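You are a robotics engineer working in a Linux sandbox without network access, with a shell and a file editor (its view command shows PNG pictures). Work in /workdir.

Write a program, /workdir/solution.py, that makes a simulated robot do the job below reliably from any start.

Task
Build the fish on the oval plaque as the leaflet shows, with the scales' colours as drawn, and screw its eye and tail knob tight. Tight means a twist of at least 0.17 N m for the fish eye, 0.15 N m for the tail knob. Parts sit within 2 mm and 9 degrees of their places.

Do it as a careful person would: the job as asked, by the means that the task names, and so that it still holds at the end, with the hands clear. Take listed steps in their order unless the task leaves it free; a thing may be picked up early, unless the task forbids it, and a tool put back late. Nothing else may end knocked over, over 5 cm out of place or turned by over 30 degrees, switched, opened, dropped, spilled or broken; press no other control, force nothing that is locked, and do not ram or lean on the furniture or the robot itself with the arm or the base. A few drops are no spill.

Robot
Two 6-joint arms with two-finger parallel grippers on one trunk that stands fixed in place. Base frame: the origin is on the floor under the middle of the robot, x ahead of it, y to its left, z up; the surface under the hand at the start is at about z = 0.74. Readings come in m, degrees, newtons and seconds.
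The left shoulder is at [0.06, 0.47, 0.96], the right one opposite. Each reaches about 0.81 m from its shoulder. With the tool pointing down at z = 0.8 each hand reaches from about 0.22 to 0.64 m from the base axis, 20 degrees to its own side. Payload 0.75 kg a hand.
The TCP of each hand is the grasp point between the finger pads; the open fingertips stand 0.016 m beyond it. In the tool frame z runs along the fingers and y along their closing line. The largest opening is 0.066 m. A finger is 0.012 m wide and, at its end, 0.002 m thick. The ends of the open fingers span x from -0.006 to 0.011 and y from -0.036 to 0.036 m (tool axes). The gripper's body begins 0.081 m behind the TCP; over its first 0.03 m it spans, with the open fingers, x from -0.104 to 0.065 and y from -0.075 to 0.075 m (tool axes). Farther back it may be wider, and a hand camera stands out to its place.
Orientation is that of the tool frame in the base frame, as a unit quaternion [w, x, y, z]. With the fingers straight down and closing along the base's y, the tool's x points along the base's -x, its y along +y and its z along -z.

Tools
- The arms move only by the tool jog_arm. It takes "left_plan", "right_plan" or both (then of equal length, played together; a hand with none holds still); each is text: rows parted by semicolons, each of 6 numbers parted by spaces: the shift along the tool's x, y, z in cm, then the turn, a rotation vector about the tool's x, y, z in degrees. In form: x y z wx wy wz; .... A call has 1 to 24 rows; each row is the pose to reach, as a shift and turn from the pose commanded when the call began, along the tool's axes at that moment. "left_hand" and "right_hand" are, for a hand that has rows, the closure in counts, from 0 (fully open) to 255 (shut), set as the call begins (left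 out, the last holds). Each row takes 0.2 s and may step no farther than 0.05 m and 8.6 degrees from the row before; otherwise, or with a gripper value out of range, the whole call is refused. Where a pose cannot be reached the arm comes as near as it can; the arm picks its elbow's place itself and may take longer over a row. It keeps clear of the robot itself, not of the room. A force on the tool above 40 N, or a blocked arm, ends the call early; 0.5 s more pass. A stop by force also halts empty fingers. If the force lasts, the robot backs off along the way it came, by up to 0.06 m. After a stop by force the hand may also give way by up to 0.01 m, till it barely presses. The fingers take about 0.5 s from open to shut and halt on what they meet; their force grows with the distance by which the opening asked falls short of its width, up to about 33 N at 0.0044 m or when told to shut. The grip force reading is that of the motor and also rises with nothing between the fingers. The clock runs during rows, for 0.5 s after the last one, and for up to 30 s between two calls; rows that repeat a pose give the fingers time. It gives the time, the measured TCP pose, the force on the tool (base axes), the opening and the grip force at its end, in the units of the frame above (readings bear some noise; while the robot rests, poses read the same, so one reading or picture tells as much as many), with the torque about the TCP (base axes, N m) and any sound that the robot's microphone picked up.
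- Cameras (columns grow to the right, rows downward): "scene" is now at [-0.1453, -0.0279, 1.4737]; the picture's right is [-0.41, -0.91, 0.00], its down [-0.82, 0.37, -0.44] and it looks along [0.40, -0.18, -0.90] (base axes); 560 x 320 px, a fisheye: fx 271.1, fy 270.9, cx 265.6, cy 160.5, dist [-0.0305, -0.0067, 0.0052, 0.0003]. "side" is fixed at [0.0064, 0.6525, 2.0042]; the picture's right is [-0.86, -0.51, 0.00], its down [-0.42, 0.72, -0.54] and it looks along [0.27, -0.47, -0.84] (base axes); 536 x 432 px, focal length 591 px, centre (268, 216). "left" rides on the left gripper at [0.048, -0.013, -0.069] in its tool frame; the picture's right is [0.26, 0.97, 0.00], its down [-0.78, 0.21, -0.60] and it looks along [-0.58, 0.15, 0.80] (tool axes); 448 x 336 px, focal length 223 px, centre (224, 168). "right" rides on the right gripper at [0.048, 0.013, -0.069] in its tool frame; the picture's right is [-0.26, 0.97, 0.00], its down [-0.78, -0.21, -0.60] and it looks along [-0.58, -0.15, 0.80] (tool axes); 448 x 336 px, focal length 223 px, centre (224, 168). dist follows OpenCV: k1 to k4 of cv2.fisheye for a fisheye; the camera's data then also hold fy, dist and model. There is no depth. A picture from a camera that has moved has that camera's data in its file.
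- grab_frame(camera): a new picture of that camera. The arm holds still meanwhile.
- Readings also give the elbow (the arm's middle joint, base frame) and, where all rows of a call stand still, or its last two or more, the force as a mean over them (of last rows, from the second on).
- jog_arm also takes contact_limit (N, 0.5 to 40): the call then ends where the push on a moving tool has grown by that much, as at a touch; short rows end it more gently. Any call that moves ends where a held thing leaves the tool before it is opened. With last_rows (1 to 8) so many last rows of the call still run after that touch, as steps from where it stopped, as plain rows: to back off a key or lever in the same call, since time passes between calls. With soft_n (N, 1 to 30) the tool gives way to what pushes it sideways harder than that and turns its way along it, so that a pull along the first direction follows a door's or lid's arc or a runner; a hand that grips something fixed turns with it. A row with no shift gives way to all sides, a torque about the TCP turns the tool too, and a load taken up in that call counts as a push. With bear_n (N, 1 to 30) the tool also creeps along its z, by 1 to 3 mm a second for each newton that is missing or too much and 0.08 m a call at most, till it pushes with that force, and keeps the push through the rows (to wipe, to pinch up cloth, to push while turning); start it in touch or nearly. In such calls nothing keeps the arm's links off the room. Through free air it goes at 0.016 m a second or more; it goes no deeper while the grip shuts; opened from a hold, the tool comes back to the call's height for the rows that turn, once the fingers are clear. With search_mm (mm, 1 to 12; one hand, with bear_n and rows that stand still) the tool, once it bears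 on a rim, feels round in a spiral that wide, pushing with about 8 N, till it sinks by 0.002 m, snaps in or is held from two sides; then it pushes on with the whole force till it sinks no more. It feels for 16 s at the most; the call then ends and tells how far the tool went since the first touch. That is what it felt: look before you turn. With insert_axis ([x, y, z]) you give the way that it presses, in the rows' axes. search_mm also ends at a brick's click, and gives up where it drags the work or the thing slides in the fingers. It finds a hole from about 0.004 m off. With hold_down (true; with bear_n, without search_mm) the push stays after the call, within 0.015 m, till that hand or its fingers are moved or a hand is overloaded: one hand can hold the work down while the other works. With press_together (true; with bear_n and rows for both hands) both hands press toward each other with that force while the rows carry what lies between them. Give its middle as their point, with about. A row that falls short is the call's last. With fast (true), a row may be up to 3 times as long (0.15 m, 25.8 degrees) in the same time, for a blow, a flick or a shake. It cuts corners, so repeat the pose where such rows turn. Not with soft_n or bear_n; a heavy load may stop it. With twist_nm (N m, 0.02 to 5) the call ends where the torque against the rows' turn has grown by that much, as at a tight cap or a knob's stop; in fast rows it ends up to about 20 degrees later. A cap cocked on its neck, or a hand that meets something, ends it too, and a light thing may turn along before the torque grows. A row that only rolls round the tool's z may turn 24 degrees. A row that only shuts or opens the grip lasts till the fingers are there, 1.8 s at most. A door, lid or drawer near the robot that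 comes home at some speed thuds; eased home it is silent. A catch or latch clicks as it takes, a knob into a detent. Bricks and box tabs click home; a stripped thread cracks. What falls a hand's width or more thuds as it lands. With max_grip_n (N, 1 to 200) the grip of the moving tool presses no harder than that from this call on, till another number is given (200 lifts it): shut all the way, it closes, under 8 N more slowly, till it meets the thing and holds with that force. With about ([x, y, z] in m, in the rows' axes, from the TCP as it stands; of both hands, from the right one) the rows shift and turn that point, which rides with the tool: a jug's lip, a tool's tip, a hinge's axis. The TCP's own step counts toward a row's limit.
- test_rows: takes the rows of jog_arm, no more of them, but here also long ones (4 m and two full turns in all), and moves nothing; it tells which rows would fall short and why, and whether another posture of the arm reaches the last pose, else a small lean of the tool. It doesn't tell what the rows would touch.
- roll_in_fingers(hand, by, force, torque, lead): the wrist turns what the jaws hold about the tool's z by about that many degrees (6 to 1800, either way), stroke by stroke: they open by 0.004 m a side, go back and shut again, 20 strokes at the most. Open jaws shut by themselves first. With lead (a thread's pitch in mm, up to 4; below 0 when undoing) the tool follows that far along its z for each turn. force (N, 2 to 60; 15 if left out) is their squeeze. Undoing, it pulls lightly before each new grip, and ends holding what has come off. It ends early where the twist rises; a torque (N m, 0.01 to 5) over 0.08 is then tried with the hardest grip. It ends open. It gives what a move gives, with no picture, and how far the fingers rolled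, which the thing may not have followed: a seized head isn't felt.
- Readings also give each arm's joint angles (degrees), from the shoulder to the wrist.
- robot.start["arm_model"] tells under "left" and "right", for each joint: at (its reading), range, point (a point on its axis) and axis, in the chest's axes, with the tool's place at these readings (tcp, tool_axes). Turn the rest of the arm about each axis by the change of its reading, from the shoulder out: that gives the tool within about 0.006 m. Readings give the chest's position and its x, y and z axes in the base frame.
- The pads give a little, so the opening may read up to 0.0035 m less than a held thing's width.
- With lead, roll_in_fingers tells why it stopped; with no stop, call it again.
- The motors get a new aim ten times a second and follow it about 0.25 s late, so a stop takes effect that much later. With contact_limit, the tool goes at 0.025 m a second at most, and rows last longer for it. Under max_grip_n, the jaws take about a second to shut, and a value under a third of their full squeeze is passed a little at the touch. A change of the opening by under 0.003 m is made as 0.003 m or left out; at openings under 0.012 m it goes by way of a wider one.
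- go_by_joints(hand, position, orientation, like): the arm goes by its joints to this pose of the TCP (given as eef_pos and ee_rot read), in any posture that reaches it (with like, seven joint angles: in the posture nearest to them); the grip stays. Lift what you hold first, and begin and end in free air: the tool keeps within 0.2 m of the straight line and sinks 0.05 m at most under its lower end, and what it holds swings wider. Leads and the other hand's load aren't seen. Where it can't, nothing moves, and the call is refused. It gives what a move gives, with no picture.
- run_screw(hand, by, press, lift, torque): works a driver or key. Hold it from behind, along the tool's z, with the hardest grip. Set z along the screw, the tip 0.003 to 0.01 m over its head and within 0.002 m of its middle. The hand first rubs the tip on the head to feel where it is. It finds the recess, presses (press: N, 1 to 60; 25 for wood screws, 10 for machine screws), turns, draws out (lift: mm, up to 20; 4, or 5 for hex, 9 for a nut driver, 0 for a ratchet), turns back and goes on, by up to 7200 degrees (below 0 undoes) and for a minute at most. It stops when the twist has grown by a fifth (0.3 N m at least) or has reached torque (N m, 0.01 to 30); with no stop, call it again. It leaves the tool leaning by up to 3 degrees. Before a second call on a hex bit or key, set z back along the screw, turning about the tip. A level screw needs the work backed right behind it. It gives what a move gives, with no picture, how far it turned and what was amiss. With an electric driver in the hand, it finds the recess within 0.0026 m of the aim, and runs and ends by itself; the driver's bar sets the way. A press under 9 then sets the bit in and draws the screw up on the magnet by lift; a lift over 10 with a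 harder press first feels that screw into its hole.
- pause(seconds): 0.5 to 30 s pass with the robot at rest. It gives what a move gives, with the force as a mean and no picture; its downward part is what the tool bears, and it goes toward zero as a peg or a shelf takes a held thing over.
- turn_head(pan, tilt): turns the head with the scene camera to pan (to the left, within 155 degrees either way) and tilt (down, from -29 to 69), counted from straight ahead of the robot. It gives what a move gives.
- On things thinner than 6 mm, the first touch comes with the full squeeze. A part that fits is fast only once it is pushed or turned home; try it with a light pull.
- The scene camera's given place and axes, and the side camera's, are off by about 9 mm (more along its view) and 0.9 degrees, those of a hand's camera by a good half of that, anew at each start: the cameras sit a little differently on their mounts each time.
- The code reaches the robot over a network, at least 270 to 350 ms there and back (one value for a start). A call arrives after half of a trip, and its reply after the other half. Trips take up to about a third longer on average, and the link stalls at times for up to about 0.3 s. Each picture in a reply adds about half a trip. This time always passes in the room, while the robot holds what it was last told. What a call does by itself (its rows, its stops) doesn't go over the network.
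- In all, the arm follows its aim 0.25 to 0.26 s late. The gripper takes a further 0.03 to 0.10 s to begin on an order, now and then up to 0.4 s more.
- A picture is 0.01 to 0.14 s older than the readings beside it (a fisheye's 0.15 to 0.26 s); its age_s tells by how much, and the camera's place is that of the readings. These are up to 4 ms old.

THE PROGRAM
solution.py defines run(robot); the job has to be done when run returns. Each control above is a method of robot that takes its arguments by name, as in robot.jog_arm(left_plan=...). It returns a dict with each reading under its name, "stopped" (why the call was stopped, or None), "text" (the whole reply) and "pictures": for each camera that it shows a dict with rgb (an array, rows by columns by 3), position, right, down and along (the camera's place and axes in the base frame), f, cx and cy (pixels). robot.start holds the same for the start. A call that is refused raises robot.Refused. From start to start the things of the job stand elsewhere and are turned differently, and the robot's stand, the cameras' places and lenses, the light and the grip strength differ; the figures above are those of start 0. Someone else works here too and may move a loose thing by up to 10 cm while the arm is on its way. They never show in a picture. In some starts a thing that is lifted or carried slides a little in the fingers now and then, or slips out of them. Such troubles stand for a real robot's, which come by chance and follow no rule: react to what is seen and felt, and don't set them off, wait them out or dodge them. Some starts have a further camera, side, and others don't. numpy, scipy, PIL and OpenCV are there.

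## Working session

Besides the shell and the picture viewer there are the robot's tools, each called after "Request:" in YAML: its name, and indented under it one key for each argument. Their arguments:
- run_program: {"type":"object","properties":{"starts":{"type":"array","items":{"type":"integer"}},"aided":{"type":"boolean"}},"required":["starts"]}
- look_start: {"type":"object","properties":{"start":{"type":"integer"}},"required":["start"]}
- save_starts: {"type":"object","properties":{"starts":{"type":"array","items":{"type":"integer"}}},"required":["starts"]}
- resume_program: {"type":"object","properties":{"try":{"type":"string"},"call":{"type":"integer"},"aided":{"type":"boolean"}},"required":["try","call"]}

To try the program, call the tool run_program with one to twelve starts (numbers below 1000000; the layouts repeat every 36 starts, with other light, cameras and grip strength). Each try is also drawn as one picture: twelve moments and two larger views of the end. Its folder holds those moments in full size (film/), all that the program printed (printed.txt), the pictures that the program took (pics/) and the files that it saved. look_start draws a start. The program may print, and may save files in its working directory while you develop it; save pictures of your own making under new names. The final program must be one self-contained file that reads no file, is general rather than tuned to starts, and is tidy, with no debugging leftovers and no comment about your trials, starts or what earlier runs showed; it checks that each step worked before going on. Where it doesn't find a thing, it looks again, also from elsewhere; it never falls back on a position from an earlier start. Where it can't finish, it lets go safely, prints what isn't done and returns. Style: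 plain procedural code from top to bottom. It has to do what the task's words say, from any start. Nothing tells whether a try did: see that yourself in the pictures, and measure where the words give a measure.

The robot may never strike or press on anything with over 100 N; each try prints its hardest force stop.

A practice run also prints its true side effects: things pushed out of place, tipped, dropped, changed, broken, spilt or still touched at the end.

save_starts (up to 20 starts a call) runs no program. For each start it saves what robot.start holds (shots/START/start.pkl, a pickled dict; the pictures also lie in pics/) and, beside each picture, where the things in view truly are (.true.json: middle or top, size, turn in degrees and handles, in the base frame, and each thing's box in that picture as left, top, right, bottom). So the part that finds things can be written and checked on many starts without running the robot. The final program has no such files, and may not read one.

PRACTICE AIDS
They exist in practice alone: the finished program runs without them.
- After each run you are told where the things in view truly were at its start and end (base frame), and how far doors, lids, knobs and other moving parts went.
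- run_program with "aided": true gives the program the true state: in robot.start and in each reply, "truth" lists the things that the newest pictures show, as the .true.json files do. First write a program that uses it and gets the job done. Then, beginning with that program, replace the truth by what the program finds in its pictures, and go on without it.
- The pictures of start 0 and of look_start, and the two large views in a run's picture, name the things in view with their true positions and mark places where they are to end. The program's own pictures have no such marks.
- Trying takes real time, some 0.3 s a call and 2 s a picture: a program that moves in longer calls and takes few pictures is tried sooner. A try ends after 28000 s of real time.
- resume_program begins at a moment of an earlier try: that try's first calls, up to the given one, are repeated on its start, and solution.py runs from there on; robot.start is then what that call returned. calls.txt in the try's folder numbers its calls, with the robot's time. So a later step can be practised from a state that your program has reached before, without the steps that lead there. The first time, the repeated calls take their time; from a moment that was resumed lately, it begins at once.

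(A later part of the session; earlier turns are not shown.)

```bash
cd /workdir && cat src/10_geo.py src/15_kin.py src/20_shapes.py
```

```text
"""Builds the fish on the oval plaque and screws its tail knob and eye tight."""
from types import SimpleNamespace as Record

import cv2
import numpy as np
from scipy.ndimage import map_coordinates, median_filter, minimum_filter1d
from scipy.spatial.transform import Rotation

cv2.setNumThreads(1)
MM = 0.001
DEG = np.pi / 180
TABLE_Z = 0.74
HANDS = ("left", "right")


# ---------------------------------------------------------------- geometry

def rot(vector):
    return cv2.Rodrigues(np.array(vector, float))[0]


def rotvec(R):
    return Rotation.from_matrix(R).as_rotvec()


def rot_z(degrees):
    return rot([0, 0, degrees * DEG])


def pose(R=np.eye(3), p=(0, 0, 0)):
    T = np.eye(4)
    T[:3, :3], T[:3, 3] = R, p
    return T


def shift(x, y, z):
    return pose(p=(x, y, z))


def inv(T):
    return pose(T[:3, :3].T, -T[:3, :3].T @ T[:3, 3])


def apply(T, points):
    return np.asarray(points) @ T[:3, :3].T + T[:3, 3]


def nudge(x):
    """The pose for a shift and a rotation vector."""
    return pose(rot(x[3:]), x[:3])


def gap(A, B):
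    """The nudge that leads from A to B, in A's axes."""
    D = inv(A) @ B
    return np.r_[D[:3, 3], rotvec(D[:3, :3])]


def yaw_of(T):
    return np.arctan2(T[1, 0] - T[0, 1], T[0, 0] + T[1, 1]) / DEG


def wrap(degrees):
    return (degrees + 180) % 360 - 180


def norm(v):
    return np.linalg.norm(v, axis=-1)


def from_axes(axes, p):
    u, _, vt = np.linalg.svd(np.array(axes, float).T)
    return pose(u @ vt, p)


def tool_axes(heading, pitch=0, roll=0):
    """Fingers down, leaning by pitch toward the heading; with no roll the camera trails."""
    return rot_z(heading) @ rot([0, -pitch * DEG, 0]) @ np.diag([-1., 1, -1]) @ rot_z(-roll)


# ---------------------------------------------------------------- the arms' kinematics

SHOULDER = {"left": np.array([0.06, 0.47, 0.96]), "right": np.array([0.06, -0.47, 0.96])}
JOINT_SIGNS = {"left": np.array([-1, 1, 1, -1, 1, -1]), "right": np.ones(6)}
JOINT_AXES = np.eye(3)[[2, 1, 1, 2, 1, 2]]
LINKS = np.array([[0, 0, 0], [0.05955, 0, 0.3], [0, 0, 0.3], [0, 0, 0], [0, 0, 0], [0, 0, 0.2]])


def joint_frames(hand, q):
    frames = [pose(p=SHOULDER[hand])]
    for axis, link, angle in zip(JOINT_AXES, LINKS, q):
        frames.append(frames[-1] @ pose(rot(axis * angle * DEG)) @ pose(p=link))
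    return frames


def forward(hand, q):
    return joint_frames(hand, q)[-1]


def inverse(hand, T):
    """Joint angles in degrees, elbow up, for one tool pose or a stack of them."""
    x, y, z = np.moveaxis(T[..., :3, 3] - LINKS[5, 2] * T[..., :3, 2] - SHOULDER[hand], -1, 0)
    upper, fore, span = norm(LINKS[1]), norm(LINKS[2]), np.sqrt(x * x + y * y + z * z)
    crook = np.arctan2(LINKS[1, 0], LINKS[1, 2])
    bend = np.arccos(np.clip((span ** 2 - upper ** 2 - fore ** 2) / (2 * upper * fore), -1, 1))
    pan = np.arctan2(y, x)
    lean = np.arctan2(np.hypot(x, y), z) - np.arctan2(fore * np.sin(bend), upper + fore * np.cos(bend))
    forearm = Rotation.from_euler("ZY", np.c_[pan.ravel(), (lean + bend).ravel()]).as_matrix()
    W = np.swapaxes(forearm, 1, 2).reshape(T[..., :3, :3].shape) @ T[..., :3, :3]
    wrist = [np.arctan2(W[..., 1, 2], W[..., 0, 2]), np.arccos(np.clip(W[..., 2, 2], -1, 1)),
             np.arctan2(W[..., 2, 1], -W[..., 2, 0])]
    return np.stack([pan, lean - crook, bend + crook] + wrist, -1) / DEG


def sag_levers(hand, q):
    """The lever of the hand's weight about each joint."""
    frames = joint_frames(hand, q)
    mass = apply(frames[-1], [0, 0, -0.1])
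    return np.array([-np.cross(F[:3, :3] @ axis, mass - F[:3, 3])[2] for F, axis in zip(frames, JOINT_AXES)])


def read_joints(reading, hand):
    """Joint angles from a reading, made finer by the tool's position."""
    q = np.delete(reading[hand + "_joint angles"], 2) * JOINT_SIGNS[hand]
    frames = joint_frames(hand, q)
    tcp = frames[-1][:3, 3]
    J = np.array([np.cross(F[:3, :3] @ axis, tcp - F[:3, 3]) for F, axis in zip(frames, JOINT_AXES)]).T
    return q + np.linalg.pinv(J) @ (np.array(reading[hand + "_eef_pos"]) - tcp) / DEG


# ---------------------------------------------------------------- the kit's shapes, in mm
#
# A shape is a list of labelled faces, painted in their order. A part's frame lies under its
# knob or boss; the plaque's lies under its middle peg, with x toward the fish's head.

PLAQUE_TOP = 15.6
OVAL_MIDDLE = np.array([-12, 0, 0]) * MM
TAIL_STUD, TAIL_PIN = (-83.5, 0, 42), (-106.4, 0)
HEAD_STUD, HEAD_PIN = (93.4, 9, 48), (114.2, -8)
FIN_PEGS = [(-34, 64, 130), (-34, -64, -130)]
LEAFLET_COLUMNS = [["teal"], ["red", "red"], ["white", "teal", "white"], ["teal", "red", "red", "teal"],
                   ["red", "white", "red"]]
SCALE_PEGS = [(23 * i - 46, 20 * (len(column) - 1) - 40 * j, colour)
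              for i, column in enumerate(LEAFLET_COLUMNS) for j, colour in enumerate(column)]


def polar(radius, degrees):
    return np.array([radius * np.cos(degrees * DEG), radius * np.sin(degrees * DEG)]).T


def circle(radius, x=0, y=0, corners=24):
    return polar(1, np.arange(corners) * 360 / corners) * radius + [x, y]


def mirrored(half):
    return np.r_[half, np.array(half)[::-1] * [1, -1]]


def level(outline, z, slope=0):
    outline = np.array(outline, float)
    return np.c_[outline, z - slope * outline[:, 0]]


def face(label, outline, z, slope=0):
    return [(label, level(outline, z, slope), False)]


def wall(label, outline, low, high, slope=0):
    return [(label, np.r_[level(outline, low, slope), level(outline, high, slope)], True)]


def turned(label, rings, x=0, y=0):
    return [(label, np.concatenate([level(circle(radius, x, y), z) for radius, z in rings]), True)]


def strokes(label, lines, width, z, slope=0):
    faces = []
    for line in lines:
        for a, b in zip(np.array(line, float), np.array(line, float)[1:]):
            side = (b - a)[::-1] * [1, -1] * width / 2 / norm(b - a)
            faces += face(label, [a + side, b + side, b - side, a - side], z, slope)
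    return faces


def both_sides(lines):
    return [np.array(line) * [1, side] for line in lines for side in (1, -1)]


def make_shape(faces):
    ends = np.cumsum([len(points) for _, points, _ in faces])
    points = np.concatenate([points for _, points, _ in faces]) * MM
    return Record(points=points, radius=norm(points[:, :2]).max(), labels=max(f[0] for f in faces),
                  faces=[(f[0], slice(end - len(f[1]), end), f[2]) for f, end in zip(faces, ends)])


def make_kind(name, faces, outline, height, grip_width=0, tip_height=0):
    """grip_width is that of the knob or boss; tip_height is where the fingertips go on it."""
    return Record(name=name, shape=make_shape(faces), outline=outline * MM, height=height * MM,
                  area=cv2.contourArea(outline.astype(np.float32)) * MM * MM,
                  grip_width=grip_width * MM, tip_height=tip_height * MM)


def scale_kind():
    rim, enamel = [mirrored(np.r_[[[26.5 - w, 7.7 - 0.6 * w]],
                                  polar(1, np.linspace(89, 180, 7)) * [18.5 - w, 19 - w] + [2.85, 0]]) for w in (0, 1.5)]
    ribs = [polar(np.array([10, 17]), 180 + 22.5 * k) + [2.85, 0] for k in range(-3, 4)]
    stem = np.r_[level(circle(6.2), 10.2, 0.14), level(circle(6.2), 20.1)]
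    faces = (wall(1, rim, 9.1, 10.2, 0.14) + face(2, rim, 10.2, 0.14) + face(3, enamel, 10.2, 0.14)
             + strokes(4, ribs, 0.4, 10.2, 0.14) + [(5, stem, True)] + face(6, circle(6.2), 20.1)
             + face(7, circle(4.8), 21))
    return make_kind("scale", faces, rim, 21, 12.5, 13.5)


def fin_kind():
    outline = mirrored([(-23.7, 15.7), (-4, 17.7), (16, 14.7), (36, 7.7), (51.2, 0)])
    lines = both_sides([[(11, 0), (47.5, 0)], [(11, 4), (36.6, 4.8)], [(11, 8), (25.6, 9.6)]])
    faces = (wall(1, outline, 0.5, 3.9) + face(2, outline, 3.9) + strokes(3, lines, 0.3, 3.9)
             + turned(4, [(7.55, 3.9), (7.55, 17.5)]) + face(5, circle(7.55), 17.5) + face(6, circle(7.25), 18))
    return make_kind("fin", faces, outline, 18, 15, 7.5)


def tail_kind():
    outline = mirrored([(26.7, 10.8), (-4.9, 17.8), (-25.2, 38), (-49.2, 50.9), (-76.8, 57.8), (-66, 31.2),
                        (-53.2, 13.3), (-37, 0)])
    lines = both_sides([[(-14.9, 21.4), (-51.2, 47.9)], [(-16.8, 16.4), (-71.8, 54.4)],
                        [(-22.3, 13.5), (-64.7, 36.2)], [(-28.9, 9.2), (-56.4, 22)]])
    faces = (face(1, outline, 1) + face(2, outline, 4.7) + strokes(3, lines, 0.3, 4.7) + face(4, circle(3.4, -23.1), 4.7)
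             + turned(5, [(10.55, 4.7), (10.55, 15.2)]) + face(6, circle(10.55), 15.2) + face(7, circle(10.4), 16)
             + face(8, circle(2.85), 16))
    return make_kind("tail", faces, outline, 16, 21.5, 7.5)


def head_kind():
    outline = mirrored([(-38.6, 65.85), (-20.8, 62.3), (-0.8, 51.4), (19.2, 35.4), (35, 17.6), (44.8, 2.8)]) - [0, 9]
    t = np.linspace(-1, 1, 9)
    lines = [np.c_[12 * t * t - 34.55, 56.7 * t - 9], np.c_[10.25 * t * t - 27.6, 48.6 * t - 9],
             [(43.3, -11), (34, -16.4), (21.2, -26.8), (18.2, -34.6)]]
    faces = (wall(1, outline, 13.5, 16.9) + face(2, outline, 16.9) + strokes(3, lines, 0.4, 16.9)
             + turned(4, [(13.9, 16.9), (13.9, 24.3)]) + face(5, circle(13.9), 24.3) + face(6, circle(13.6), 25.2)
             + face(7, circle(3.3), 25.2))
    return make_kind("head", faces, outline, 25.2, 28, 19)


def knob_kind():
    faces = (turned(1, [(10.4, 1), (10.4, 11.2)]) + face(2, circle(10.4), 11.2) + turned(3, [(8, 11.4), (8, 15.2)])
             + turned(4, [(7.8, 15.2), (4, 16)]))
    return make_kind("tail knob", faces, circle(11.5), 16, 21, 3.5)


def eye_kind():
    faces = (turned(1, [(11.2, 1), (11.2, 12.7)]) + face(2, circle(11.2), 12.7)
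             + turned(3, [(10.5, 14.6), (9.5, 16.8), (5, 19)]) + face(4, circle(5.25), 19))
    return make_kind("eye", faces, circle(11.5), 20, 23, 3.5)


def oval(a, b):
    return circle(np.array([a, b]), OVAL_MIDDLE[0] / MM, 0, 96)


def peg_faces():
    faces = []
    corners = np.array([45, 135, 225, 315])
    pegs = [(polar(1.414, corners), x, y) for x, y, _ in SCALE_PEGS]
    pegs += [(polar(1.414, corners + turn), x, y) for x, y, turn in FIN_PEGS]
    pegs += [(circle(0.87, corners=12), x, y) for x, y in (TAIL_PIN, HEAD_PIN)]
    for unit, x, y in pegs:
        faces += wall(2, unit * 2.9 + [x, y], 15.4, 19.4) + face(3, unit * 2.9 + [x, y], 19.4)
        faces += face(4, unit * 2.68 + [x, y], 21.3)
    for x, y, top in (TAIL_STUD, HEAD_STUD):
        faces += turned(5, [(2.2, 15.4), (2.2, top - 1), (1.3, top + 0.3)], x, y)
    return faces


SCALE, FIN, TAIL, HEAD, KNOB, EYE = scale_kind(), fin_kind(), tail_kind(), head_kind(), knob_kind(), eye_kind()
PLAQUE = make_kind("plaque", face(1, oval(169.5, 119.4), 16) + face(0, oval(168.7, 118.6), 16) + peg_faces(),
                   oval(175, 124.5), 48)
PEGS = make_shape(peg_faces())
BOARD = make_shape(wall(1, oval(174, 124), 0, PLAQUE_TOP) + face(2, oval(170, 120), 16) + face(3, oval(168, 118), 16))
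```

```bash
cd /workdir && cat src/30_fit.py src/35_fingers.py src/40_filter.py
```

```text
# ---------------------------------------------------------------- fitting a shape to a picture

def project(view, points):
    return view.f * points[..., :2] / np.maximum(points[..., 2:], 0.01) + view.centre


def paint(view, shape, T, corner=0, size=None, zoom=1):
    """The shape's label at each pixel of a zoomed window of the view."""
    spots = np.round(((project(view, apply(T, shape.points)) - corner + 0.5) * zoom - 0.5) * 16).astype(np.int32)
    labels = np.zeros(view.rgb.shape[:2] if size is None else size[::-1], np.uint8)
    for label, span, hull in shape.faces:
        cv2.fillPoly(labels, [cv2.convexHull(spots[span]) if hull else spots[span]], label, 8, 4)
    return labels


def blur(image, sigma):
    return cv2.GaussianBlur(image, (0, 0), sigma).reshape(image.shape)


def grow(mask, pixels):
    disc = cv2.getStructuringElement(cv2.MORPH_ELLIPSE, (2 * pixels + 1, 2 * pixels + 1))
    return cv2.dilate(mask.astype(np.uint8), disc) > 0


def shrink(image, step):
    h, w = image.shape[0] // step, image.shape[1] // step
    return cv2.resize(image[:h * step, :w * step].astype(np.float32), (w, h), interpolation=cv2.INTER_AREA)


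def detail(window, image):
    """The fine structure of an image at the window's usable pixels."""
    masked = image * window.mask
    return (blur(masked, window.fine)[window.used] / window.fine_sum
            - blur(masked, 3 * window.fine)[window.used] / window.wide_sum)


def open_window(view, shape, T, step, fine, free):
    """The picture round the shape, shrunk by step and smoothed by fine; None if too little shows."""
    clear = shrink(free, step) > 0.9
    usable = clear & grow(paint(view, shape, T, 0, clear.shape[::-1], 1 / step), int(2 + 3 * fine))
    if usable.sum() < 60:
        return None
    x, y, w, h = cv2.boundingRect(usable.astype(np.uint8))
    used = np.nonzero(usable[y:y + h, x:x + w])
    mask = usable[y:y + h, x:x + w, None].astype(np.float32)
    window = Record(corner=np.array([x, y]) * step, size=np.array([w, h]), step=step, fine=fine, used=used,
                    mask=mask, fine_sum=blur(mask, fine)[used], wide_sum=blur(mask, 3 * fine)[used])
    window.seen = detail(window, shrink(view.rgb, step)[y:y + h, x:x + w])
    return window


def coverage(view, window, shape, T):
    """For each pixel of the window, the share that each label covers."""
    labels = paint(view, shape, T, window.corner, window.size * 4, 4 / window.step)
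    shares = [cv2.resize(cv2.compare(labels, label + 1, cv2.CMP_EQ), window.size, interpolation=cv2.INTER_AREA)
              for label in range(shape.labels)]
    return np.dstack(shares).astype(np.float32) / 255


def drawn(view, window, image):
    return detail(window, blur(image, view.softness / window.step))


def local_mean(window, values):
    image = np.zeros(window.mask.shape, np.float32)
    image[window.used] = values.sum(1, keepdims=True)
    side = 2 * int(8 * window.fine) + 1
    return cv2.blur(cv2.blur(image, (side, side)), (side, side))[window.used][:, None]


def tint(window, basis, weights):
    """The labels' colours and the local glare that explain the window best, and what they leave."""
    weighted = basis.T * weights
    colours = np.linalg.solve(weighted @ basis + 1e-2 * np.eye(len(weighted)), weighted @ window.seen)
    model = basis @ colours
    floor = 0.1 * (model ** 2).sum(1).mean() + 1e-6
    glare = (local_mean(window, model * window.seen) + floor) / (local_mean(window, model ** 2) + floor)
    glare = np.clip(glare, 0.3, 2.5)
    return colours.astype(np.float32), glare, window.seen - glare * model


def fit_shape(view, shape, T0, spread, levels, start=None, free=None):
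    """Moves the shape from its expected pose T0 in the camera's frame till it matches the picture.

    spread is the covariance of that pose. The result holds the pose, the share of the picture's
    detail that it explains and the information that the picture gives; None if it is out of view.
    """
    free = view.free if free is None else free
    x = np.zeros(6) if start is None else gap(T0, start)
    prior = np.linalg.inv(spread)
    for step, fine in levels:
        window = open_window(view, shape, T0 @ nudge(x), step, fine, free)
        if window is None:
            return None
        weights = np.ones(len(window.seen), np.float32)
        probes = step * fine * norm(T0[:3, 3]) / view.f * np.r_[1, 1, 1, np.ones(3) * 1.5 / shape.radius]
        for turn in range(8):
            basis = drawn(view, window, coverage(view, window, shape, T0 @ nudge(x)))
            colours, glare, left = tint(window, basis, weights)
            misfit = (left ** 2).sum(1)
            weights = 1 / (1 + misfit / (4 * misfit.mean() + 1e-6))
            if turn % 4 == 0:
                changes = [coverage(view, window, shape, T0 @ nudge(x + d))
                           - coverage(view, window, shape, T0 @ nudge(x - d)) for d in np.diag(probes)]
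                slopes = np.array([(glare * drawn(view, window, c @ colours)).ravel() for c in changes])
                slopes = slopes / (2 * probes[:, None])
            weighted = slopes * np.repeat(weights, 3) / (40 * fine ** 2 * (weights * misfit).mean() + 1e-6)
            information = weighted @ slopes.T
            change = np.linalg.solve(information + prior, weighted @ left.ravel() - prior @ x)
            x += change
            if np.abs(change / probes).max() < 0.1:
                break
    score = 1 - misfit.sum() / ((window.seen ** 2).sum() + 1e-6)
    return Record(T=T0 @ nudge(x), x=x, information=information, score=score, strain=x @ prior @ x)


# ---------------------------------------------------------------- the hand in its own camera

def finger_edges(width):
    """Points and directions along the straight edges of both fingertips, in the tool's frame."""
    front, rear = np.array([8.32, 0, 16.14]), np.array([-1.41, 0, 16.14])
    edges = [([14.51, 14.76, -13.86], front + [0, 2.16, 0], np.linspace(0, 0.93, 10)),
             (front, rear, np.linspace(0.2, 0.8, 6)),
             (rear, [-12.01, 2.87, -13.86], np.linspace(0.07, 1.3, 12))]
    points, directions = [], []
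    for side in (1, -1):
        for a, b, shares in edges:
            a, b = (np.array([a, b]) * MM + [0, width / 2, 0]) * [1, side, 1]
            points += [a + (b - a) * share for share in shares]
            directions += [(b - a) * side] * len(shares)
    return np.array(points), np.array(directions)


def fit_mount(views, nominal):
    """The camera's true pose on the hand, from the outline of the open fingers."""
    view = views[0]
    grey = np.percentile([blur(v.rgb.mean(2), 0.7) for v in views], 70, axis=0)
    points, directions = finger_edges(view.width)
    sigmas = np.repeat([0.003, 0.005], 3)
    x = np.zeros(6)
    for reach in (30, 20, 12, 8, 5, 3, 3, 2, 2, 2):
        T = inv(nominal @ nudge(x * sigmas))
        spots = project(view, apply(T, points))
        along = project(view, apply(T, points + directions * 1e-3)) - spots
        across = along[:, ::-1] * [-1, 1] / norm(along)[:, None]
        offsets = np.arange(-reach - 1, reach + 1.01, 0.125)
        probes = spots[:, None] + across[:, None] * offsets[:, None]
        profile = map_coordinates(np.minimum(grey, 70) if reach > 3 else grey, probes.T[::-1], mode="nearest").T
        rise = profile[:, 12:-4] - profile[:, 4:-12]
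        best = rise.argmax(1)
        good = (rise.max(1) > (3 if reach > 3 else 8)) & (best > 0) & (best < rise.shape[1] - 1)
        edge = spots + across * offsets[8:-8][best, None]
        for _ in range(3):
            tries = [inv(nominal @ nudge((x + d) * sigmas)) for d in np.r_[[np.zeros(6)], np.eye(6) * 1e-4]]
            errors = np.array([((project(view, apply(T, points)) - edge) * across).sum(1)[good] for T in tries])
            errors /= 0.15 * reach
            slopes = (errors[1:] - errors[0]) / 1e-4
            weighted = slopes / (1 + errors[0] ** 2)
            x -= np.linalg.solve(weighted @ slopes.T + np.eye(6), weighted @ errors[0] + x)
    return nominal @ nudge(x * sigmas)


def finger_mask(view, mount):
    """The pixels that the fingers hide."""
    blade = np.array([[8.4, 0, 16.2], [8.4, 2.2, 16.2], [-1.5, 0, 16.2], [-1.5, 2.2, 16.2],
                      [24, 0, -56], [24, 33, -56], [-26, 5, -56], [-26, 33, -56]])
    loop = np.array([[17, 17, -24], [17, 28, -24], [20, 38, -33], [20, 100, -58], [30, 100, -65],
                     [30, 3, -65], [-90, 3, -65], [-90, 100, -65], [-20, 17, -24]])
    faces = [(1, (piece + [0, view.width / MM / 2, 0]) * [1, side, 1], True)
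             for side in (1, -1) for piece in (blade, loop)]
    return grow(paint(view, make_shape(faces), inv(mount)), 3)


# ---------------------------------------------------------------- what is known of arms and things
#
# One Kalman filter holds each arm's errors and each thing's pose. An arm has six joint offsets,
# six give-ways under the hand's weight, six joint errors that hold only near one posture and
# a shift of the fingers on the wrist.

ARM_SIGMAS = np.r_[1, 0.6, 0.6, 2.5, 2.5, 2.5, 0.01, 1, 1.5, 1.5, 2, 0.01,
                   0.1, 0.1, 0.1, 0.35, 0.35, 0.2, MM, MM, MM]
ARM_MEANS = np.r_[np.zeros(9), 7.7, 2.5, np.zeros(10)]
ARM_SLOTS = {"left": np.arange(21), "right": np.arange(21, 42)}


def new_filter():
    return Record(x=np.tile(ARM_MEANS, 2), P=np.diag(np.tile(ARM_SIGMAS, 2) ** 2),
                  posture={hand: np.zeros(6) for hand in HANDS})


def likeness(known, hand, q):
    return np.exp(-0.5 * (((q - known.posture[hand]) / 25) ** 2).sum())


def true_tool(known, hand, q, errors=None):
    """Where the tool truly is when the joints read q."""
    e = known.x[ARM_SLOTS[hand]] if errors is None else errors
    bent = q + e[:6] + e[6:12] * sag_levers(hand, q) + e[12:18] * likeness(known, hand, q)
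    return forward(hand, bent) @ pose(p=e[18:])


def reading_for(known, hand, T):
    """The pose that the arm reads when the tool truly is at T."""
    read = T
    for _ in range(4):
        q = inverse(hand, read)
        read = forward(hand, q) @ inv(true_tool(known, hand, q)) @ T
    return read


def loosen(known, thing, sideways, turn, height=0.4 * MM, tilt=0.3):
    """Forgets a thing's pose but for these standard deviations, in m and degrees."""
    if thing.slots is None:
        thing.slots = np.arange(6) + len(known.P)
        known.P = np.pad(known.P, (0, 6))
    known.P[thing.slots] = known.P[:, thing.slots] = 0
    known.P[thing.slots, thing.slots] = np.array([sideways, sideways, height, tilt * DEG, tilt * DEG, turn * DEG]) ** 2


def enter_view(known, view):
    """Lets the posture's own errors fade as far as the arm has moved since its last picture."""
    slots, keep = ARM_SLOTS[view.hand][12:18], 0.95 * likeness(known, view.hand, view.q)
    known.x[slots] *= keep
    known.P[slots] *= keep
    known.P[:, slots] *= keep
    known.P[slots, slots] += (1 - keep ** 2) * ARM_SIGMAS[12:18] ** 2
    known.posture[view.hand] = view.q


def camera_pose(known, view, errors=None):
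    return true_tool(known, view.hand, view.q, errors) @ view.mount


def expect(known, view, thing):
    """A thing's pose in the camera's frame, its covariance and its slopes by the filter's state."""
    slots = ARM_SLOTS[view.hand]
    T = inv(camera_pose(known, view)) @ thing.T
    H = np.zeros((6, len(known.P)))
    H[:, thing.slots] = np.eye(6)
    for slot, d in zip(slots, np.eye(len(slots)) * 1e-4):
        H[:, slot] = gap(T, inv(camera_pose(known, view, known.x[slots] + d)) @ thing.T) / 1e-4
    return Record(T=T, H=H, spread=H @ known.P @ H.T + np.diag(np.repeat([0.2 * MM, 0.1 * DEG], 3) ** 2))


def absorb(known, things, expected, fit):
    """Updates the filter and all things in it with one fit."""
    link = known.P @ expected.H.T
    change = link @ np.linalg.solve(expected.spread, fit.x)
    known.P -= link @ fit.information @ np.linalg.solve(np.eye(6) + expected.spread @ fit.information, link.T)
    known.P = (known.P + known.P.T) / 2
    known.x += change[:len(known.x)]
    for thing in things:
        thing.T = thing.T @ nudge(change[thing.slots])
```

```bash
cd /workdir && cat src/45_detect.py src/50_move.py
```

```text
# ---------------------------------------------------------------- finding things in a picture

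CELL = 0.002
GRID_X, GRID_Y = np.arange(0.16, 0.82, CELL), np.arange(-1.04, 0.62, CELL)
GRID = np.stack(np.meshgrid(GRID_X, GRID_Y, [TABLE_Z + 0.01], indexing="ij"), -1)[:, :, 0].astype(np.float32)
ON_TABLE = np.diag(np.array([0.008, 0.008, 0.008, 0.05, 0.05, 0.3]) ** 2)
LEAST_SCORES = {("scale", "teal"): 0.66, ("scale", "red"): 0.68, ("scale", "white"): 0.8, ("fin", "brass"): 0.6,
                ("tail", "brass"): 0.6, ("head", "brass"): 0.6, ("tail knob", "red"): 0.5, ("eye", "white"): 0.75}


def cells_of(points):
    """Column and row in the table's grid."""
    return np.round((np.asarray(points)[..., 1::-1] - [GRID_Y[0], GRID_X[0]]) / CELL).astype(np.int32)


def footprint(kind, T):
    return apply(T, level(kind.outline, 0))[:, :2]


def footprint_map(things):
    cover = np.zeros(GRID.shape[:2], np.uint8)
    for thing in things:
        cv2.fillPoly(cover, [cells_of(footprint(thing.kind, thing.T))], 1)
    return cover > 0


def hues(rgb):
    """Redness and blueness, as logarithms of their share against green."""
    logs = np.log(rgb + 8)
    return logs[..., ::2] - logs[..., 1:2]


def opened(mask, cells):
    return grow(~grow(~mask, cells), cells)


def closed(mask, cells):
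    return ~grow(~grow(mask, cells), cells)


def from_above(view, camera):
    """The picture laid on the table's grid, and the cells that it shows."""
    points = apply(inv(camera).astype(np.float32), GRID)
    spots = project(view, points).astype(np.float32)
    steep = norm(points) < 2.2 * (camera[2, 3] - TABLE_Z)
    shown = (cv2.remap(view.free.astype(np.uint8), spots, None, cv2.INTER_NEAREST) > 0) & (points[..., 2] > 0.02)
    return cv2.remap(blur(view.rgb, 0.7), spots, None, cv2.INTER_LINEAR), shown & steep


def table_hue(tops):
    """The hue that most of the work area has in these views from above."""
    middle = (GRID[..., 0] > 0.2) & (GRID[..., 0] < 0.6) & (GRID[..., 1] > -0.75) & (GRID[..., 1] < 0.2)
    samples = np.concatenate([hues(rgb[shown & middle][::7]) for rgb, shown in tops])
    counts, reds, blues = np.histogram2d(*samples.T, bins=100, range=[[-0.5, 0.5]] * 2)
    i, j = np.unravel_index(blur(counts, 2).argmax(), counts.shape)
    return np.array([reds[i], blues[j]], np.float32) + 0.005


def sort_cells(view, camera, wood):
    """What each cell of the table's grid looks like in this view; wood is the table's hue."""
    rgb, shown = from_above(view, camera)
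    hue, light = hues(rgb) - wood, rgb.max(2)
    bare = shown & (norm(hue) < 0.07) & (light > 50)
    if bare.sum() < 100:
        bare = shown | ~shown.any()
    usual = np.median(light[bare]) + 1
    weight = shrink(bare & (np.abs(light / usual - 1) < 0.3), 4)
    local = (blur(shrink(light, 4) * weight, 5) + 0.01 * usual) / (blur(weight, 5) + 0.01)
    light = light / cv2.resize(local, light.shape[::-1])
    return Record(shown=shown, hue=hue, light=light,
                  table=shown & (norm(hue) < 0.16) & (light > 0.7) & (light < 1.2),
                  part=shown & ((norm(hue) > np.where(light > 0.7, 0.4, 0.7)) | (light > 1.25) | (hue[..., 0] < -0.2)),
                  board=shown & (light < 0.9) & (hue[..., 0] > 0.09) & (norm(hue) < 0.7),
                  paper=shown & (light > 1.25) & (norm(hue) < 0.3))


def blobs(mask, least, most):
    """The rows and columns of each patch whose area lies between these."""
    count, labels, stats, _ = cv2.connectedComponentsWithStats(mask.astype(np.uint8))
    for label in range(1, count):
        x, y, w, h, area = stats[label]
        if least < area * CELL ** 2 < most:
            yield np.argwhere(labels[y:y + h, x:x + w] == label) + [y, x]


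def match_outline(kind, blob, shown, turns, step=1):
    """For each turn, how well the kind's outline can cover the blob, and its pose for that."""
    half = int(norm(kind.outline).max() / CELL / step) + 2
    margin = 2 * half * step
    corner, size = blob.min(0) - margin, np.ptp(blob, axis=0) + 2 * margin
    inside = np.zeros(size, np.float32)
    inside[tuple((blob - corner).T)] = 1
    visible = np.pad(shown, margin)[corner[0] + margin:, corner[1] + margin:][:size[0], :size[1]]
    inside, visible = shrink(inside, step), shrink(visible, step)
    matches = []
    for turn in turns:
        stencil = np.zeros((2 * half + 1, 2 * half + 1), np.float32)
        outline = footprint(kind, pose(rot_z(turn)))[:, ::-1] / CELL / step + half
        cv2.fillPoly(stencil, [np.round(outline).astype(np.int32)], 1)
        hit, seen = (cv2.matchTemplate(image, stencil, cv2.TM_CCORR) for image in (inside, visible))
        overlap = hit / (inside.sum() + np.maximum(seen, 0.7 * stencil.sum()) - hit)
        cell = (np.array(np.unravel_index(overlap.argmax(), overlap.shape)) + half + 0.5) * step - 0.5 + corner
        matches.append((overlap.max(), pose(rot_z(turn), np.r_[cell * CELL + [GRID_X[0], GRID_Y[0]], TABLE_Z])))
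    peaks = [m for i, m in enumerate(matches) if m[0] >= max(matches[i - 1][0], matches[(i + 1) % len(turns)][0])]
    return sorted(peaks, key=lambda m: -m[0])


def levels_for(view, kind, T, coarse=True):
    """The steps of a fit, from coarse to fine, that suit the size of a part in the picture."""
    pixels = view.f * min(kind.shape.radius, 0.04) / norm(T[:3, 3])
    return [(step, 1.2) for step in (8, 4, 2) if (7 if coarse else 18) * step < pixels] + [(1, 1)]


def colour_of(view, kind, T, wood):
    """The name of the colour that a fitted part shows."""
    labels = paint(view, kind.shape, T)
    inside = ((labels == 3) | (labels == 7) if kind is SCALE else labels > 1) & view.free
    core = ~grow(~inside, 1)
    hue = hues(view.rgb[core if core.sum() > 12 else inside]) - wood
    if len(hue) < 4:
        return None
    red, blue = np.median(hue, axis=0)
    if red < -0.12:
        return "teal"
    if blue < -0.33 and red < -0.7 * blue:
        return "brass"
    return "red" if red + 0.5 * blue > 0.14 else "white"


def share_shown(view, kind, T):
    spots = np.round(project(view, apply(T, level(kind.outline, kind.tip_height)))).astype(int)
    inside = (spots >= 0).all(1) & (spots < view.free.shape[::-1]).all(1)
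    return view.free[spots[inside, 1], spots[inside, 0]].sum() / len(spots)


def find_parts(view, camera, cells, wood, kinds, skip):
    """The loose parts that a view shows outside the cells to skip, posed in the camera's frame."""
    found = []
    for blob in blobs(opened(closed(cells.part & ~skip, 2) & cells.shown, 1), 180e-6, 0.012):
        guesses = []
        for kind in kinds:
            if 0.45 < len(blob) * CELL ** 2 / kind.area < 2:
                turns = [0] if kind in (KNOB, EYE) else range(0, 360, 15)
                guesses += [(o, kind, inv(camera) @ T) for o, T in match_outline(kind, blob, cells.shown, turns)[:4]]
        fits = []
        for overlap, kind, T in guesses:
            if overlap > max(0.45, max(g[0] for g in guesses) - 0.12):
                fit = fit_shape(view, kind.shape, T, ON_TABLE, levels_for(view, kind, T))
                if fit and fit.strain < 16:
                    fit.kind, fit.colour = kind, colour_of(view, kind, fit.T, wood)
                    if fit.score > LEAST_SCORES.get((kind.name, fit.colour), 1):
                        fits.append(fit)
        best = max(fits, key=lambda f: f.score, default=None)
        if best and share_shown(view, best.kind, best.T) > (0.6 if best.colour == "brass" else 0.85):
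            found.append(best)
    return found


def find_plaque(view, camera, cells):
    """The plaque's fit in a view that shows most of it, else None."""
    fits = []
    for blob in blobs(opened(closed(opened(cells.board, 2), 6), 10), 0.02, 0.1):
        filled = cv2.fillConvexPoly(np.zeros(cells.shown.shape, np.uint8), cv2.convexHull(blob[:, ::-1].copy()), 1)
        overlap, T = match_outline(PLAQUE, np.argwhere((filled > 0) & cells.shown), cells.shown, range(0, 360, 10), 4)[0]
        rough = overlap > 0.6 and fit_shape(view, BOARD, inv(camera) @ T, 4 * ON_TABLE, [(8, 1.5), (4, 1.5), (2, 1.5)])
        for turn in (0, 180) if rough else ():
            T = rough.T @ shift(*OVAL_MIDDLE) @ pose(rot_z(turn)) @ shift(*-OVAL_MIDDLE)
            fit = fit_shape(view, PLAQUE.shape, T, ON_TABLE, [(2, 2), (2, 1.2), (1, 1)])
            pegs = fit and fit_shape(view, PEGS, fit.T, ON_TABLE / 1000, [(1, 1.2)])
            if pegs and min(fit.score, pegs.score) > 0.55:
                fits.append(fit)
    return max(fits, key=lambda f: f.score, default=None)


# ---------------------------------------------------------------- moving and looking

OPEN = 0.066
TRAVEL_Z = TABLE_Z + 0.115
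PARKS = {"left": pose(tool_axes(0), [0.36, 0.47, 0.9]), "right": pose(tool_axes(0), [0.36, -0.47, 0.9])}


def ask(job, control, **arguments):
    reply = getattr(job.robot, control)(**arguments)
    if "time" in reply:
        job.reading = reply
    return reply


def read_pose(job, arm):
    return forward(arm.hand, read_joints(job.reading, arm.hand))


def tool_pose(job, arm):
    return true_tool(job.known, arm.hand, read_joints(job.reading, arm.hand))


def opening(job, arm):
    return job.reading[arm.hand + "_width"]


def raised(T, height):
    return shift(0, 0, height) @ T


def at_height(T, z):
    return raised(T, z - T[2, 3])


def swing(job, arm, command):
    """Goes by the joints to a commanded pose in free air; False if the robot finds no way."""
    x, y, z, w = Rotation.from_matrix(command[:3, :3]).as_quat()
    like = np.insert(inverse(arm.hand, command) * JOINT_SIGNS[arm.hand], 2, 0)
    try:
        ask(job, "go_by_joints", hand=arm.hand, position=command[:3, 3].tolist(),
            orientation=[float(v) for v in (w, x, y, z)], like=like.tolist())
    except job.robot.Refused:
        return False
    arm.command = command
    return True


def line_to(arm, start, end, stride=0.035):
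    """Poses along a straight line; the tool turns as it would if each joint went straight."""
    a, b = inverse(arm.hand, start), inverse(arm.hand, end)
    turn = sum(norm(gap(forward(arm.hand, a + (b - a) * i / 8), forward(arm.hand, a + (b - a) * (i + 1) / 8))[3:])
               for i in range(8))
    count = int(max(norm(end[:3, 3] - start[:3, 3]) / stride, turn / (7 * DEG))) + 1
    return [pose(forward(arm.hand, a + (b - a) * share)[:3, :3], start[:3, 3] + (end[:3, 3] - start[:3, 3]) * share)
            for share in np.arange(1, count + 1) / count]


def jog(job, arm, commands, width=None, **options):
    """Plays commanded poses; False if the robot stopped on the way."""
    if width is not None:
        options[arm.hand + "_hand"] = int(np.clip(round(255 * (1 - width / OPEN)), 0, 255))
    for first in range(0, len(commands), 24):
        batch = commands[first:first + 24]
        rows = [gap(arm.command, T) * np.repeat([100, 1 / DEG], 3) for T in batch]
        plan = "; ".join(" ".join(f"{value:.4f}" for value in row) for row in rows)
        if ask(job, "jog_arm", **{arm.hand + "_plan": plan}, **options)["stopped"]:
            arm.command = read_pose(job, arm)
            return False
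        arm.command = batch[-1]
    return True


def set_fingers(job, arm, width, **options):
    jog(job, arm, [arm.command] * 2, width, **options)


def rise(job, arm, z=TRAVEL_Z, stride=0.02):
    if arm.command[2, 3] < z - MM:
        jog(job, arm, line_to(arm, arm.command, at_height(arm.command, z), stride))


def travel(job, arm, T, width=None, z=TRAVEL_Z):
    """Up, across and down till the tool truly is at T. The joints rest best after a way down."""
    end = reading_for(job.known, arm.hand, T)
    rise(job, arm, z)
    over = at_height(end, max(z, end[2, 3] + 0.028))
    return jog(job, arm, line_to(arm, arm.command, over) + [over] + line_to(arm, over, end, 0.015), width)


def steer(job, arm, T, width=None, stride=0.006):
    """A short move to the true pose T that allows for how far the joints now trail their command."""
    trail = inverse(arm.hand, arm.command) - read_joints(job.reading, arm.hand)
    end = forward(arm.hand, inverse(arm.hand, reading_for(job.known, arm.hand, T)) + trail)
    return jog(job, arm, line_to(arm, arm.command, end, stride), width)


def make_room(job, arm):
    """Parks the other arm."""
    other = job.arms["left" if arm.hand == "right" else "right"]
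    if norm(other.command[:3, 3] - PARKS[other.hand][:3, 3]) > 0.01:
        rise(job, other)
        jog(job, other, line_to(other, other.command, PARKS[other.hand], 0.045))
        swing(job, other, PARKS[other.hand])


def look(job, arm):
    """A new picture of a hand's camera."""
    picture = ask(job, "grab_frame", camera=arm.hand)["pictures"][arm.hand]
    view = Record(rgb=picture["rgb"].astype(np.float32), f=picture["f"], softness=0.6, hand=arm.hand,
                  centre=np.array([picture["cx"], picture["cy"]]) - 0.5, width=opening(job, arm), mount=arm.mount,
                  q=inverse(arm.hand, stated_camera(picture) @ inv(arm.stated_mount)))
    view.free = ~finger_mask(view, arm.mount)
    enter_view(job.known, view)
    return view


def stated_camera(picture):
    return from_axes([picture["right"], picture["down"], picture["along"]], picture["position"])


def aimed_at(arm, point, axes, distance):
    """The tool pose with these axes from which a point shows above the fingers."""
    return pose(axes, point - axes @ apply(arm.mount, np.array([0, -0.36, 0.93]) * distance))
```

```bash
cd /workdir && cat src/55_survey.py src/60_plan.py dev/lib.py mont.py
```

```text
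# ---------------------------------------------------------------- surveying the table

LOOSE_KINDS = [SCALE, FIN, TAIL, HEAD, KNOB, EYE]
STATIONS = {"right": [(0.35, -0.12), (0.36, -0.42), (0.35, -0.72)], "left": [(0.35, 0.06), (0.36, 0.28)]}


def new_job(robot):
    job = Record(robot=robot, reading=robot.start, known=new_filter(), arms={}, things=[], plaque=None,
                 table=np.zeros(GRID.shape[:2], bool), paper=np.zeros(GRID.shape[:2], bool))
    for hand in HANDS:
        tool = forward(hand, read_joints(robot.start, hand))
        mount = inv(tool) @ stated_camera(robot.start["pictures"][hand])
        job.arms[hand] = Record(hand=hand, command=tool, stated_mount=mount, mount=mount, wood=None)
    return job


def add_thing(job, kind, colour, T):
    thing = Record(kind=kind, colour=colour, T=flat(T), slots=None, fitted=False, sightings=0, misses=0)
    loosen(job.known, thing, 0.03, 15)
    job.things.append(thing)
    return thing


def flat(T):
    return pose(rot_z(yaw_of(T)), [T[0, 3], T[1, 3], TABLE_Z])


def name_of(thing):
    return f"{thing.colour} scale" if thing.kind is SCALE else thing.kind.name


def sweep(job, arm, aside=0.0, heading=0):
    """Pictures of this arm's side of the table."""
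    views = []
    for i, (x, y) in enumerate(STATIONS[arm.hand]):
        for ahead, pitch in ((-0.05, -22), (0.03, -6), (0.1, 10))[::-1 if i % 2 else 1]:
            if swing(job, arm, pose(tool_axes(heading, pitch), [x + ahead, y + aside, 1.02])):
                views.append(look(job, arm))
    swing(job, arm, PARKS[arm.hand])
    return views


def hidden_by(job, view, things):
    camera = inv(camera_pose(job.known, view))
    hidden = np.zeros(view.free.shape, bool)
    for thing in things:
        hidden |= paint(view, thing.kind.shape, camera @ thing.T) > 0
    return grow(hidden, 5)


def track_plaque(job, view, start=None, free=None):
    """Refines the plaque's pose, and with it the arm's; False if the view doesn't confirm it."""
    expected = expect(job.known, view, job.plaque)
    free = (view.free if free is None else free) & ~hidden_by(job, view, [t for t in job.things if t.fitted])
    fit = fit_shape(view, PLAQUE.shape, expected.T, expected.spread, [(4, 1.2), (2, 1.2), (1, 1)], start, free)
    if not fit or fit.score < 0.5 or fit.strain > 40:
        return False
    absorb(job.known, job.things, expected, fit)
    return True


def track_part(job, view, thing, start=None):
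    """Refines a part's pose; False if the view doesn't confirm it."""
    expected = expect(job.known, view, thing)
    fit = fit_shape(view, thing.kind.shape, expected.T, expected.spread,
                    levels_for(view, thing.kind, expected.T, start is None), start)
    if not fit or fit.score < LEAST_SCORES[thing.kind.name, thing.colour] - 0.1 or fit.strain > 30:
        return False
    fit.information /= 4
    absorb(job.known, job.things, expected, fit)
    return True


def same_thing(job, view, thing, fit):
    if thing.kind is not fit.kind or thing.colour != fit.colour or thing.fitted:
        return False
    expected = expect(job.known, view, thing)
    return norm(gap(expected.T, fit.T)[:2]) < min(0.045, 0.018 + 3 * np.sqrt(expected.spread[:2, :2].trace()))


def take_stock(job, view, kinds=LOOSE_KINDS):
    """Enters what a view shows of table, leaflet and parts; returns the parts that are new."""
    camera, wood = camera_pose(job.known, view), job.arms[view.hand].wood
    cells = sort_cells(view, camera, wood)
    new = []
    for fit in sorted(find_parts(view, camera, cells, wood, kinds, footprint_map([job.plaque])), key=lambda f: -f.score):
        thing = next((t for t in job.things if same_thing(job, view, t, fit)), None)
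        if thing is None:
            thing = add_thing(job, fit.kind, fit.colour, camera_pose(job.known, view) @ fit.T)
            new.append(thing)
        thing.sightings += track_part(job, view, thing, fit.T)
    return new


def chart(job, views):
    """Marks where these views show bare table and where paper."""
    for view in views:
        cells = sort_cells(view, camera_pose(job.known, view), job.arms[view.hand].wood)
        job.table |= opened(closed(cells.table, 2), 4)
        job.paper |= cells.paper & ~grow(footprint_map(job.things), 8)


def locate_plaque(job, views):
    """Finds the plaque in one of the views and measures it, and the right arm, from all round."""
    arm = job.arms["right"]
    for view in views:
        camera = camera_pose(job.known, view)
        fit = find_plaque(view, camera, sort_cells(view, camera, arm.wood))
        if fit:
            break
    else:
        return False
    job.plaque = job.plaque or add_thing(job, PLAQUE, "brown", camera @ fit.T)
    job.plaque.T = flat(camera @ fit.T)
    loosen(job.known, job.plaque, 0.03, 10, tilt=0.1)
    enter_view(job.known, view)
    track_plaque(job, view, fit.T)
    middle, heading = apply(job.plaque.T, [0, 0, 0.02]), yaw_of(job.plaque.T) + 180
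    for turn, pitch, distance in ((-130, 0, 0.22), (-70, -10, 0.25), (60, 0, 0.22), (0, -15, 0.24), (0, 0, 0.19)):
        if swing(job, arm, reading_for(job.known, "right", aimed_at(arm, middle, tool_axes(heading + turn, pitch), distance))):
            job.known.P[ARM_SLOTS["right"][:6], ARM_SLOTS["right"][:6]] += 0.1 ** 2
            track_plaque(job, look(job, arm))
    return True


def survey(job):
    """Measures both cameras' mounts and finds plaque, leaflet and parts; False without the plaque."""
    for hand in sorted(HANDS, key=lambda h: -abs(job.arms[h].command[1, 3])):
        swing(job, job.arms[hand], at_height(PARKS[hand], 1.0))
    views = {}
    for hand, arm in job.arms.items():
        if opening(job, arm) < OPEN - 2 * MM:
            set_fingers(job, arm, OPEN)
        views[hand] = sweep(job, arm)
        arm.mount = fit_mount(views[hand], arm.stated_mount)
        for view in views[hand]:
            view.mount, view.free = arm.mount, ~finger_mask(view, arm.mount)
        arm.wood = table_hue([from_above(view, camera_pose(job.known, view)) for view in views[hand]])
    if not (locate_plaque(job, views["right"]) or locate_plaque(job, sweep(job, job.arms["right"], 0.12, 20))):
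        return False
    for view in views["right"] + views["left"]:
        enter_view(job.known, view)
        take_stock(job, view)
    chart(job, views["right"] + views["left"])
    return True


# ---------------------------------------------------------------- choosing hand, grasp and relay spot

HEADINGS = np.arange(0, 360, 15)
PITCHES = np.array([-24, -12, 0, 8, 16, 24, 32, 40, 48])
GRASP_AXES = np.array([[tool_axes(heading, pitch) for pitch in PITCHES] for heading in HEADINGS])
PAD_X, TIP_Z = 3.4 * MM, 16.1 * MM
HAND_POINTS = np.array([[x, y * side, z] for side in (1, -1) for x, y, z in (
    (20, 60, -25), (-25, 60, -25), (25, 75, -50), (-30, 75, -50), (75, 35, -60), (65, 75, -81), (-40, 75, -81),
    (-104, 40, -81), (-104, 40, -115), (80, 75, -130), (-60, 75, -180))]) * MM
SPOTS = GRID[25:-60:10, 50:-50:10].reshape(-1, 3).astype(float) * [1, 1, 0] + [0, 0, TABLE_Z]
RELAY_COST = 4


def leaflet_front(job):
    """For each column of the table's grid, the x at which the leaflet's foot stands."""
    front = np.full(len(GRID_Y), 9.0)
    for blob in blobs(closed(job.paper & (GRID[..., 0] > 0.5) & ~opened(job.table, 6), 3), 0.004, 1):
        np.minimum.at(front, blob[:, 1], GRID_X[blob[:, 0]])
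    return minimum_filter1d(median_filter(front, 21), 15)


def grasp_poses(kind):
    """The tool's pose in a part's frame for each heading and pitch."""
    pad = [0 if kind in (KNOB, EYE) else PAD_X, 0, TIP_Z]
    grasps = np.tile(np.eye(4), GRASP_AXES.shape[:2] + (1, 1))
    grasps[..., :3, :3] = GRASP_AXES
    grasps[..., :3, 3] = -GRASP_AXES @ pad
    grasps[..., 2, 3] += kind.tip_height + 4 * MM * np.abs(np.sin(PITCHES * DEG))
    return grasps


def effort(job, hand, tools):
    """How awkward each tool pose is for an arm; infinite where it can't or mustn't go."""
    q = inverse(hand, tools)
    points = tools[..., :3, :3] @ HAND_POINTS.T + tools[..., :3, 3:]
    x, y, z = points[..., 0, :], points[..., 1, :], points[..., 2, :]
    columns = np.clip((y - GRID_Y[0]) / CELL, 0, len(GRID_Y) - 1).astype(int)
    to_leaflet = (job.leaflet[columns] + 0.24 * (z - TABLE_Z) - x).min(-1)
    to_base = np.maximum(x - 0.172, z - 0.827).min(-1)
    margins = [(q[..., 2] - 33) / 25, (172 - q[..., 2]) / 8, (120 - np.abs(q[..., 3])) / 70, (q[..., 4] - 12) / 15,
               (118 - q[..., 4]) / 10, (163 - np.abs(q[..., 5])) / 20, (to_leaflet - 0.006) / 0.025, (to_base - 0.008) / 0.025]
    cost = sum(np.where(m < 0, np.inf, 3 * np.clip(1 - m, 0, 1) ** 2) for m in margins)
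    return cost + np.arccos(np.clip(-tools[..., 2, 2], -1, 1)) / (25 * DEG)


def spot_efforts(job):
    """For each hand, the effort of each grasp at each spot of the table."""
    tools = np.tile(grasp_poses(SCALE), (len(SPOTS), 1, 1, 1, 1))
    tools[..., :3, 3] += SPOTS[:, None, None]
    return {hand: np.array([effort(job, hand, part) for part in tools], np.float32) for hand in HANDS}


def room_at_spots(job, part):
    """How much bare table there would be round the part at each spot."""
    others = footprint_map([thing for thing in job.things if thing is not part])
    bare = closed(job.table | grow(footprint_map(job.things), 6), 6) & ~others
    column, row = cells_of(SPOTS).T
    return cv2.distanceTransform(np.pad(bare, 1).astype(np.uint8), cv2.DIST_L2, 5)[row + 1, column + 1] * CELL \
        - max(part.kind.shape.radius, 0.025)


def fitting_efforts(job, part, seat):
    """The effort of setting the part on its seat with each grasp."""
    cost = effort(job, "right", job.plaque.T @ seat @ grasp_poses(part.kind)) + np.abs(PITCHES) / 12
    if part.kind in (KNOB, EYE):
        return np.where(PITCHES == 0, cost.min(0, keepdims=True), np.inf) + 0 * HEADINGS[:, None]
    trailing = {"scale": 180, "fin": 0, "tail": 180, "head": 0}[part.kind.name]
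    return cost + 1.5 * (1 - np.cos((HEADINGS - trailing) * DEG))[:, None]


def plan_move(job, part, seat):
    """The next move of a part toward its seat: hand, grasp and, if it has to be set down on the way, where."""
    room = room_at_spots(job, part)
    usable = np.flatnonzero(room > 0.008)
    goal = (job.plaque.T @ seat)[:3, 3]
    detour = norm(SPOTS[usable] - part.T[:3, 3]) + norm(SPOTS[usable] - goal)
    stop = RELAY_COST + 2 * detour + 2 * np.clip(1 - room[usable] / 0.03, 0, 1)
    onward = {"left": np.full(GRASP_AXES.shape[:2], np.inf), "right": fitting_efforts(job, part, seat)}
    relays = {hand: np.full(GRASP_AXES.shape[:2] + (2,), -1) for hand in HANDS}
    efforts = {hand: job.spot_efforts[hand][usable] for hand in HANDS}
    for _ in range(3 if len(usable) else 0):
        for turn in range(len(HEADINGS)):
            there = {hand: np.roll(efforts[hand], -turn, 1) for hand in HANDS}
            rest = stop + np.min([(there[hand] + onward[hand]).min((1, 2)) for hand in HANDS], 0)
            for hand in HANDS:
                total = there[hand] + rest[:, None, None]
                better = total.min(0) < onward[hand]
                onward[hand] = np.minimum(onward[hand], total.min(0))
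                relays[hand][better] = np.c_[usable[total.argmin(0)[better]], np.full(better.sum(), turn)]
    grasps, plans = grasp_poses(part.kind), []
    for hand in HANDS:
        total = effort(job, hand, part.T @ grasps) + onward[hand]
        best = np.unravel_index(total.argmin(), total.shape)
        spot, turn = relays[hand][best]
        plans.append(Record(cost=total[best], arm=job.arms[hand], grasp=grasps[best],
                            relay=pose(rot_z(HEADINGS[turn]), SPOTS[spot]) if spot >= 0 else None))
    return min(plans, key=lambda plan: plan.cost)


import sys,os,glob,pickle,time,json; sys.path.insert(0,'/workdir')
os.environ['OMP_NUM_THREADS']='1'; os.environ['OPENBLAS_NUM_THREADS']='1'
for f in sorted(glob.glob('/workdir/src/*.py')): exec(compile(open(f).read(),f,'exec'))
from mont import mont
np.set_printoptions(suppress=True,linewidth=200,precision=2)
U=np.array([1e3,1e3,1e3,1/DEG,1/DEG,1/DEG])
def mkview(p): return Record(rgb=p['rgb'].astype('f4'),f=p['f'],centre=np.array([p['cx'],p['cy']])-.5,softness=.6,C=from_axes([p['right'],p['down'],p['along']],p['position']))
def show(view,shape,T,size=200):
    u=project(view,apply(T,shape.points)); c=(u.min(0)+u.max(0))/2; r=max((u.max(0)-u.min(0)).max()/2+8,10); r=min(r,260); z=size/(2*r); corner=c-r
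    im=cv2.warpAffine(view.rgb,np.array([[z,0,(.5-corner[0])*z-.5],[0,z,(.5-corner[1])*z-.5]]),(size,size),flags=cv2.INTER_CUBIC).clip(0,255).astype('u1')[...,::-1].copy()
    l=paint(view,shape,T,corner,(size,size),z); e=(l!=np.roll(l,1,0))|(l!=np.roll(l,1,1)); o=im.copy(); o[e]=o[e]*.4+np.array([255,0,255])*.6
    return np.vstack([im,o])
def load(run):
    L=pickle.load(open('/workdir/runs/'+run+'/log.pkl','rb')); out=[]
    for h in HANDS:
        p=L[0]['r']['pictures'][h]; X=inv(forward(h,read_joints(L[0]['r'],h)))@mkview(p).C; vs=[]
        for i,e in enumerate(L):
            if h in e['r'].get('pictures',{}):
                v=mkview(e['r']['pictures'][h]); v.width=e['last'][h+'_width']; v.tag=e['tag']; v.i=i; v.hand=h; v.q=inverse(h,v.C@inv(X)); v.truth=e['r'].get('truth'); v.run=run
                if e['last'][h+'_joint angles'][5]>0: vs.append(v)
        M=fit_mount([v for v in vs if v.width>.065],X)
        for v in vs: v.mount=M; v.free=~finger_mask(v,M); v.C=forward(h,v.q)@M
        out+=vs
    return out
import cv2, numpy as np, sys
def mont(ims, cols, out, scale=1.0, labels=None):
    ims=[cv2.imread(i) if isinstance(i,str) else i for i in ims]
    if scale!=1: ims=[cv2.resize(i,None,fx=scale,fy=scale,interpolation=cv2.INTER_CUBIC if scale>1 else cv2.INTER_AREA) for i in ims]
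    h=max(i.shape[0] for i in ims); w=max(i.shape[1] for i in ims)
    rows=(len(ims)+cols-1)//cols
    M=np.zeros((rows*h,cols*w,3),np.uint8)
    for k,i in enumerate(ims):
        if i.ndim==2: i=cv2.cvtColor(i,cv2.COLOR_GRAY2BGR)
        r,c=divmod(k,cols); M[r*h:r*h+i.shape[0],c*w:c*w+i.shape[1]]=i
        if labels: cv2.putText(M,str(labels[k]),(c*w+3,r*h+14),cv2.FONT_HERSHEY_SIMPLEX,0.5,(0,255,255),1)
    cv2.imwrite(out,M)
if __name__=='__main__':
    mont(sys.argv[4:],int(sys.argv[2]),sys.argv[1],float(sys.argv[3]),[s[-24:] for s in sys.argv[4:]])
```

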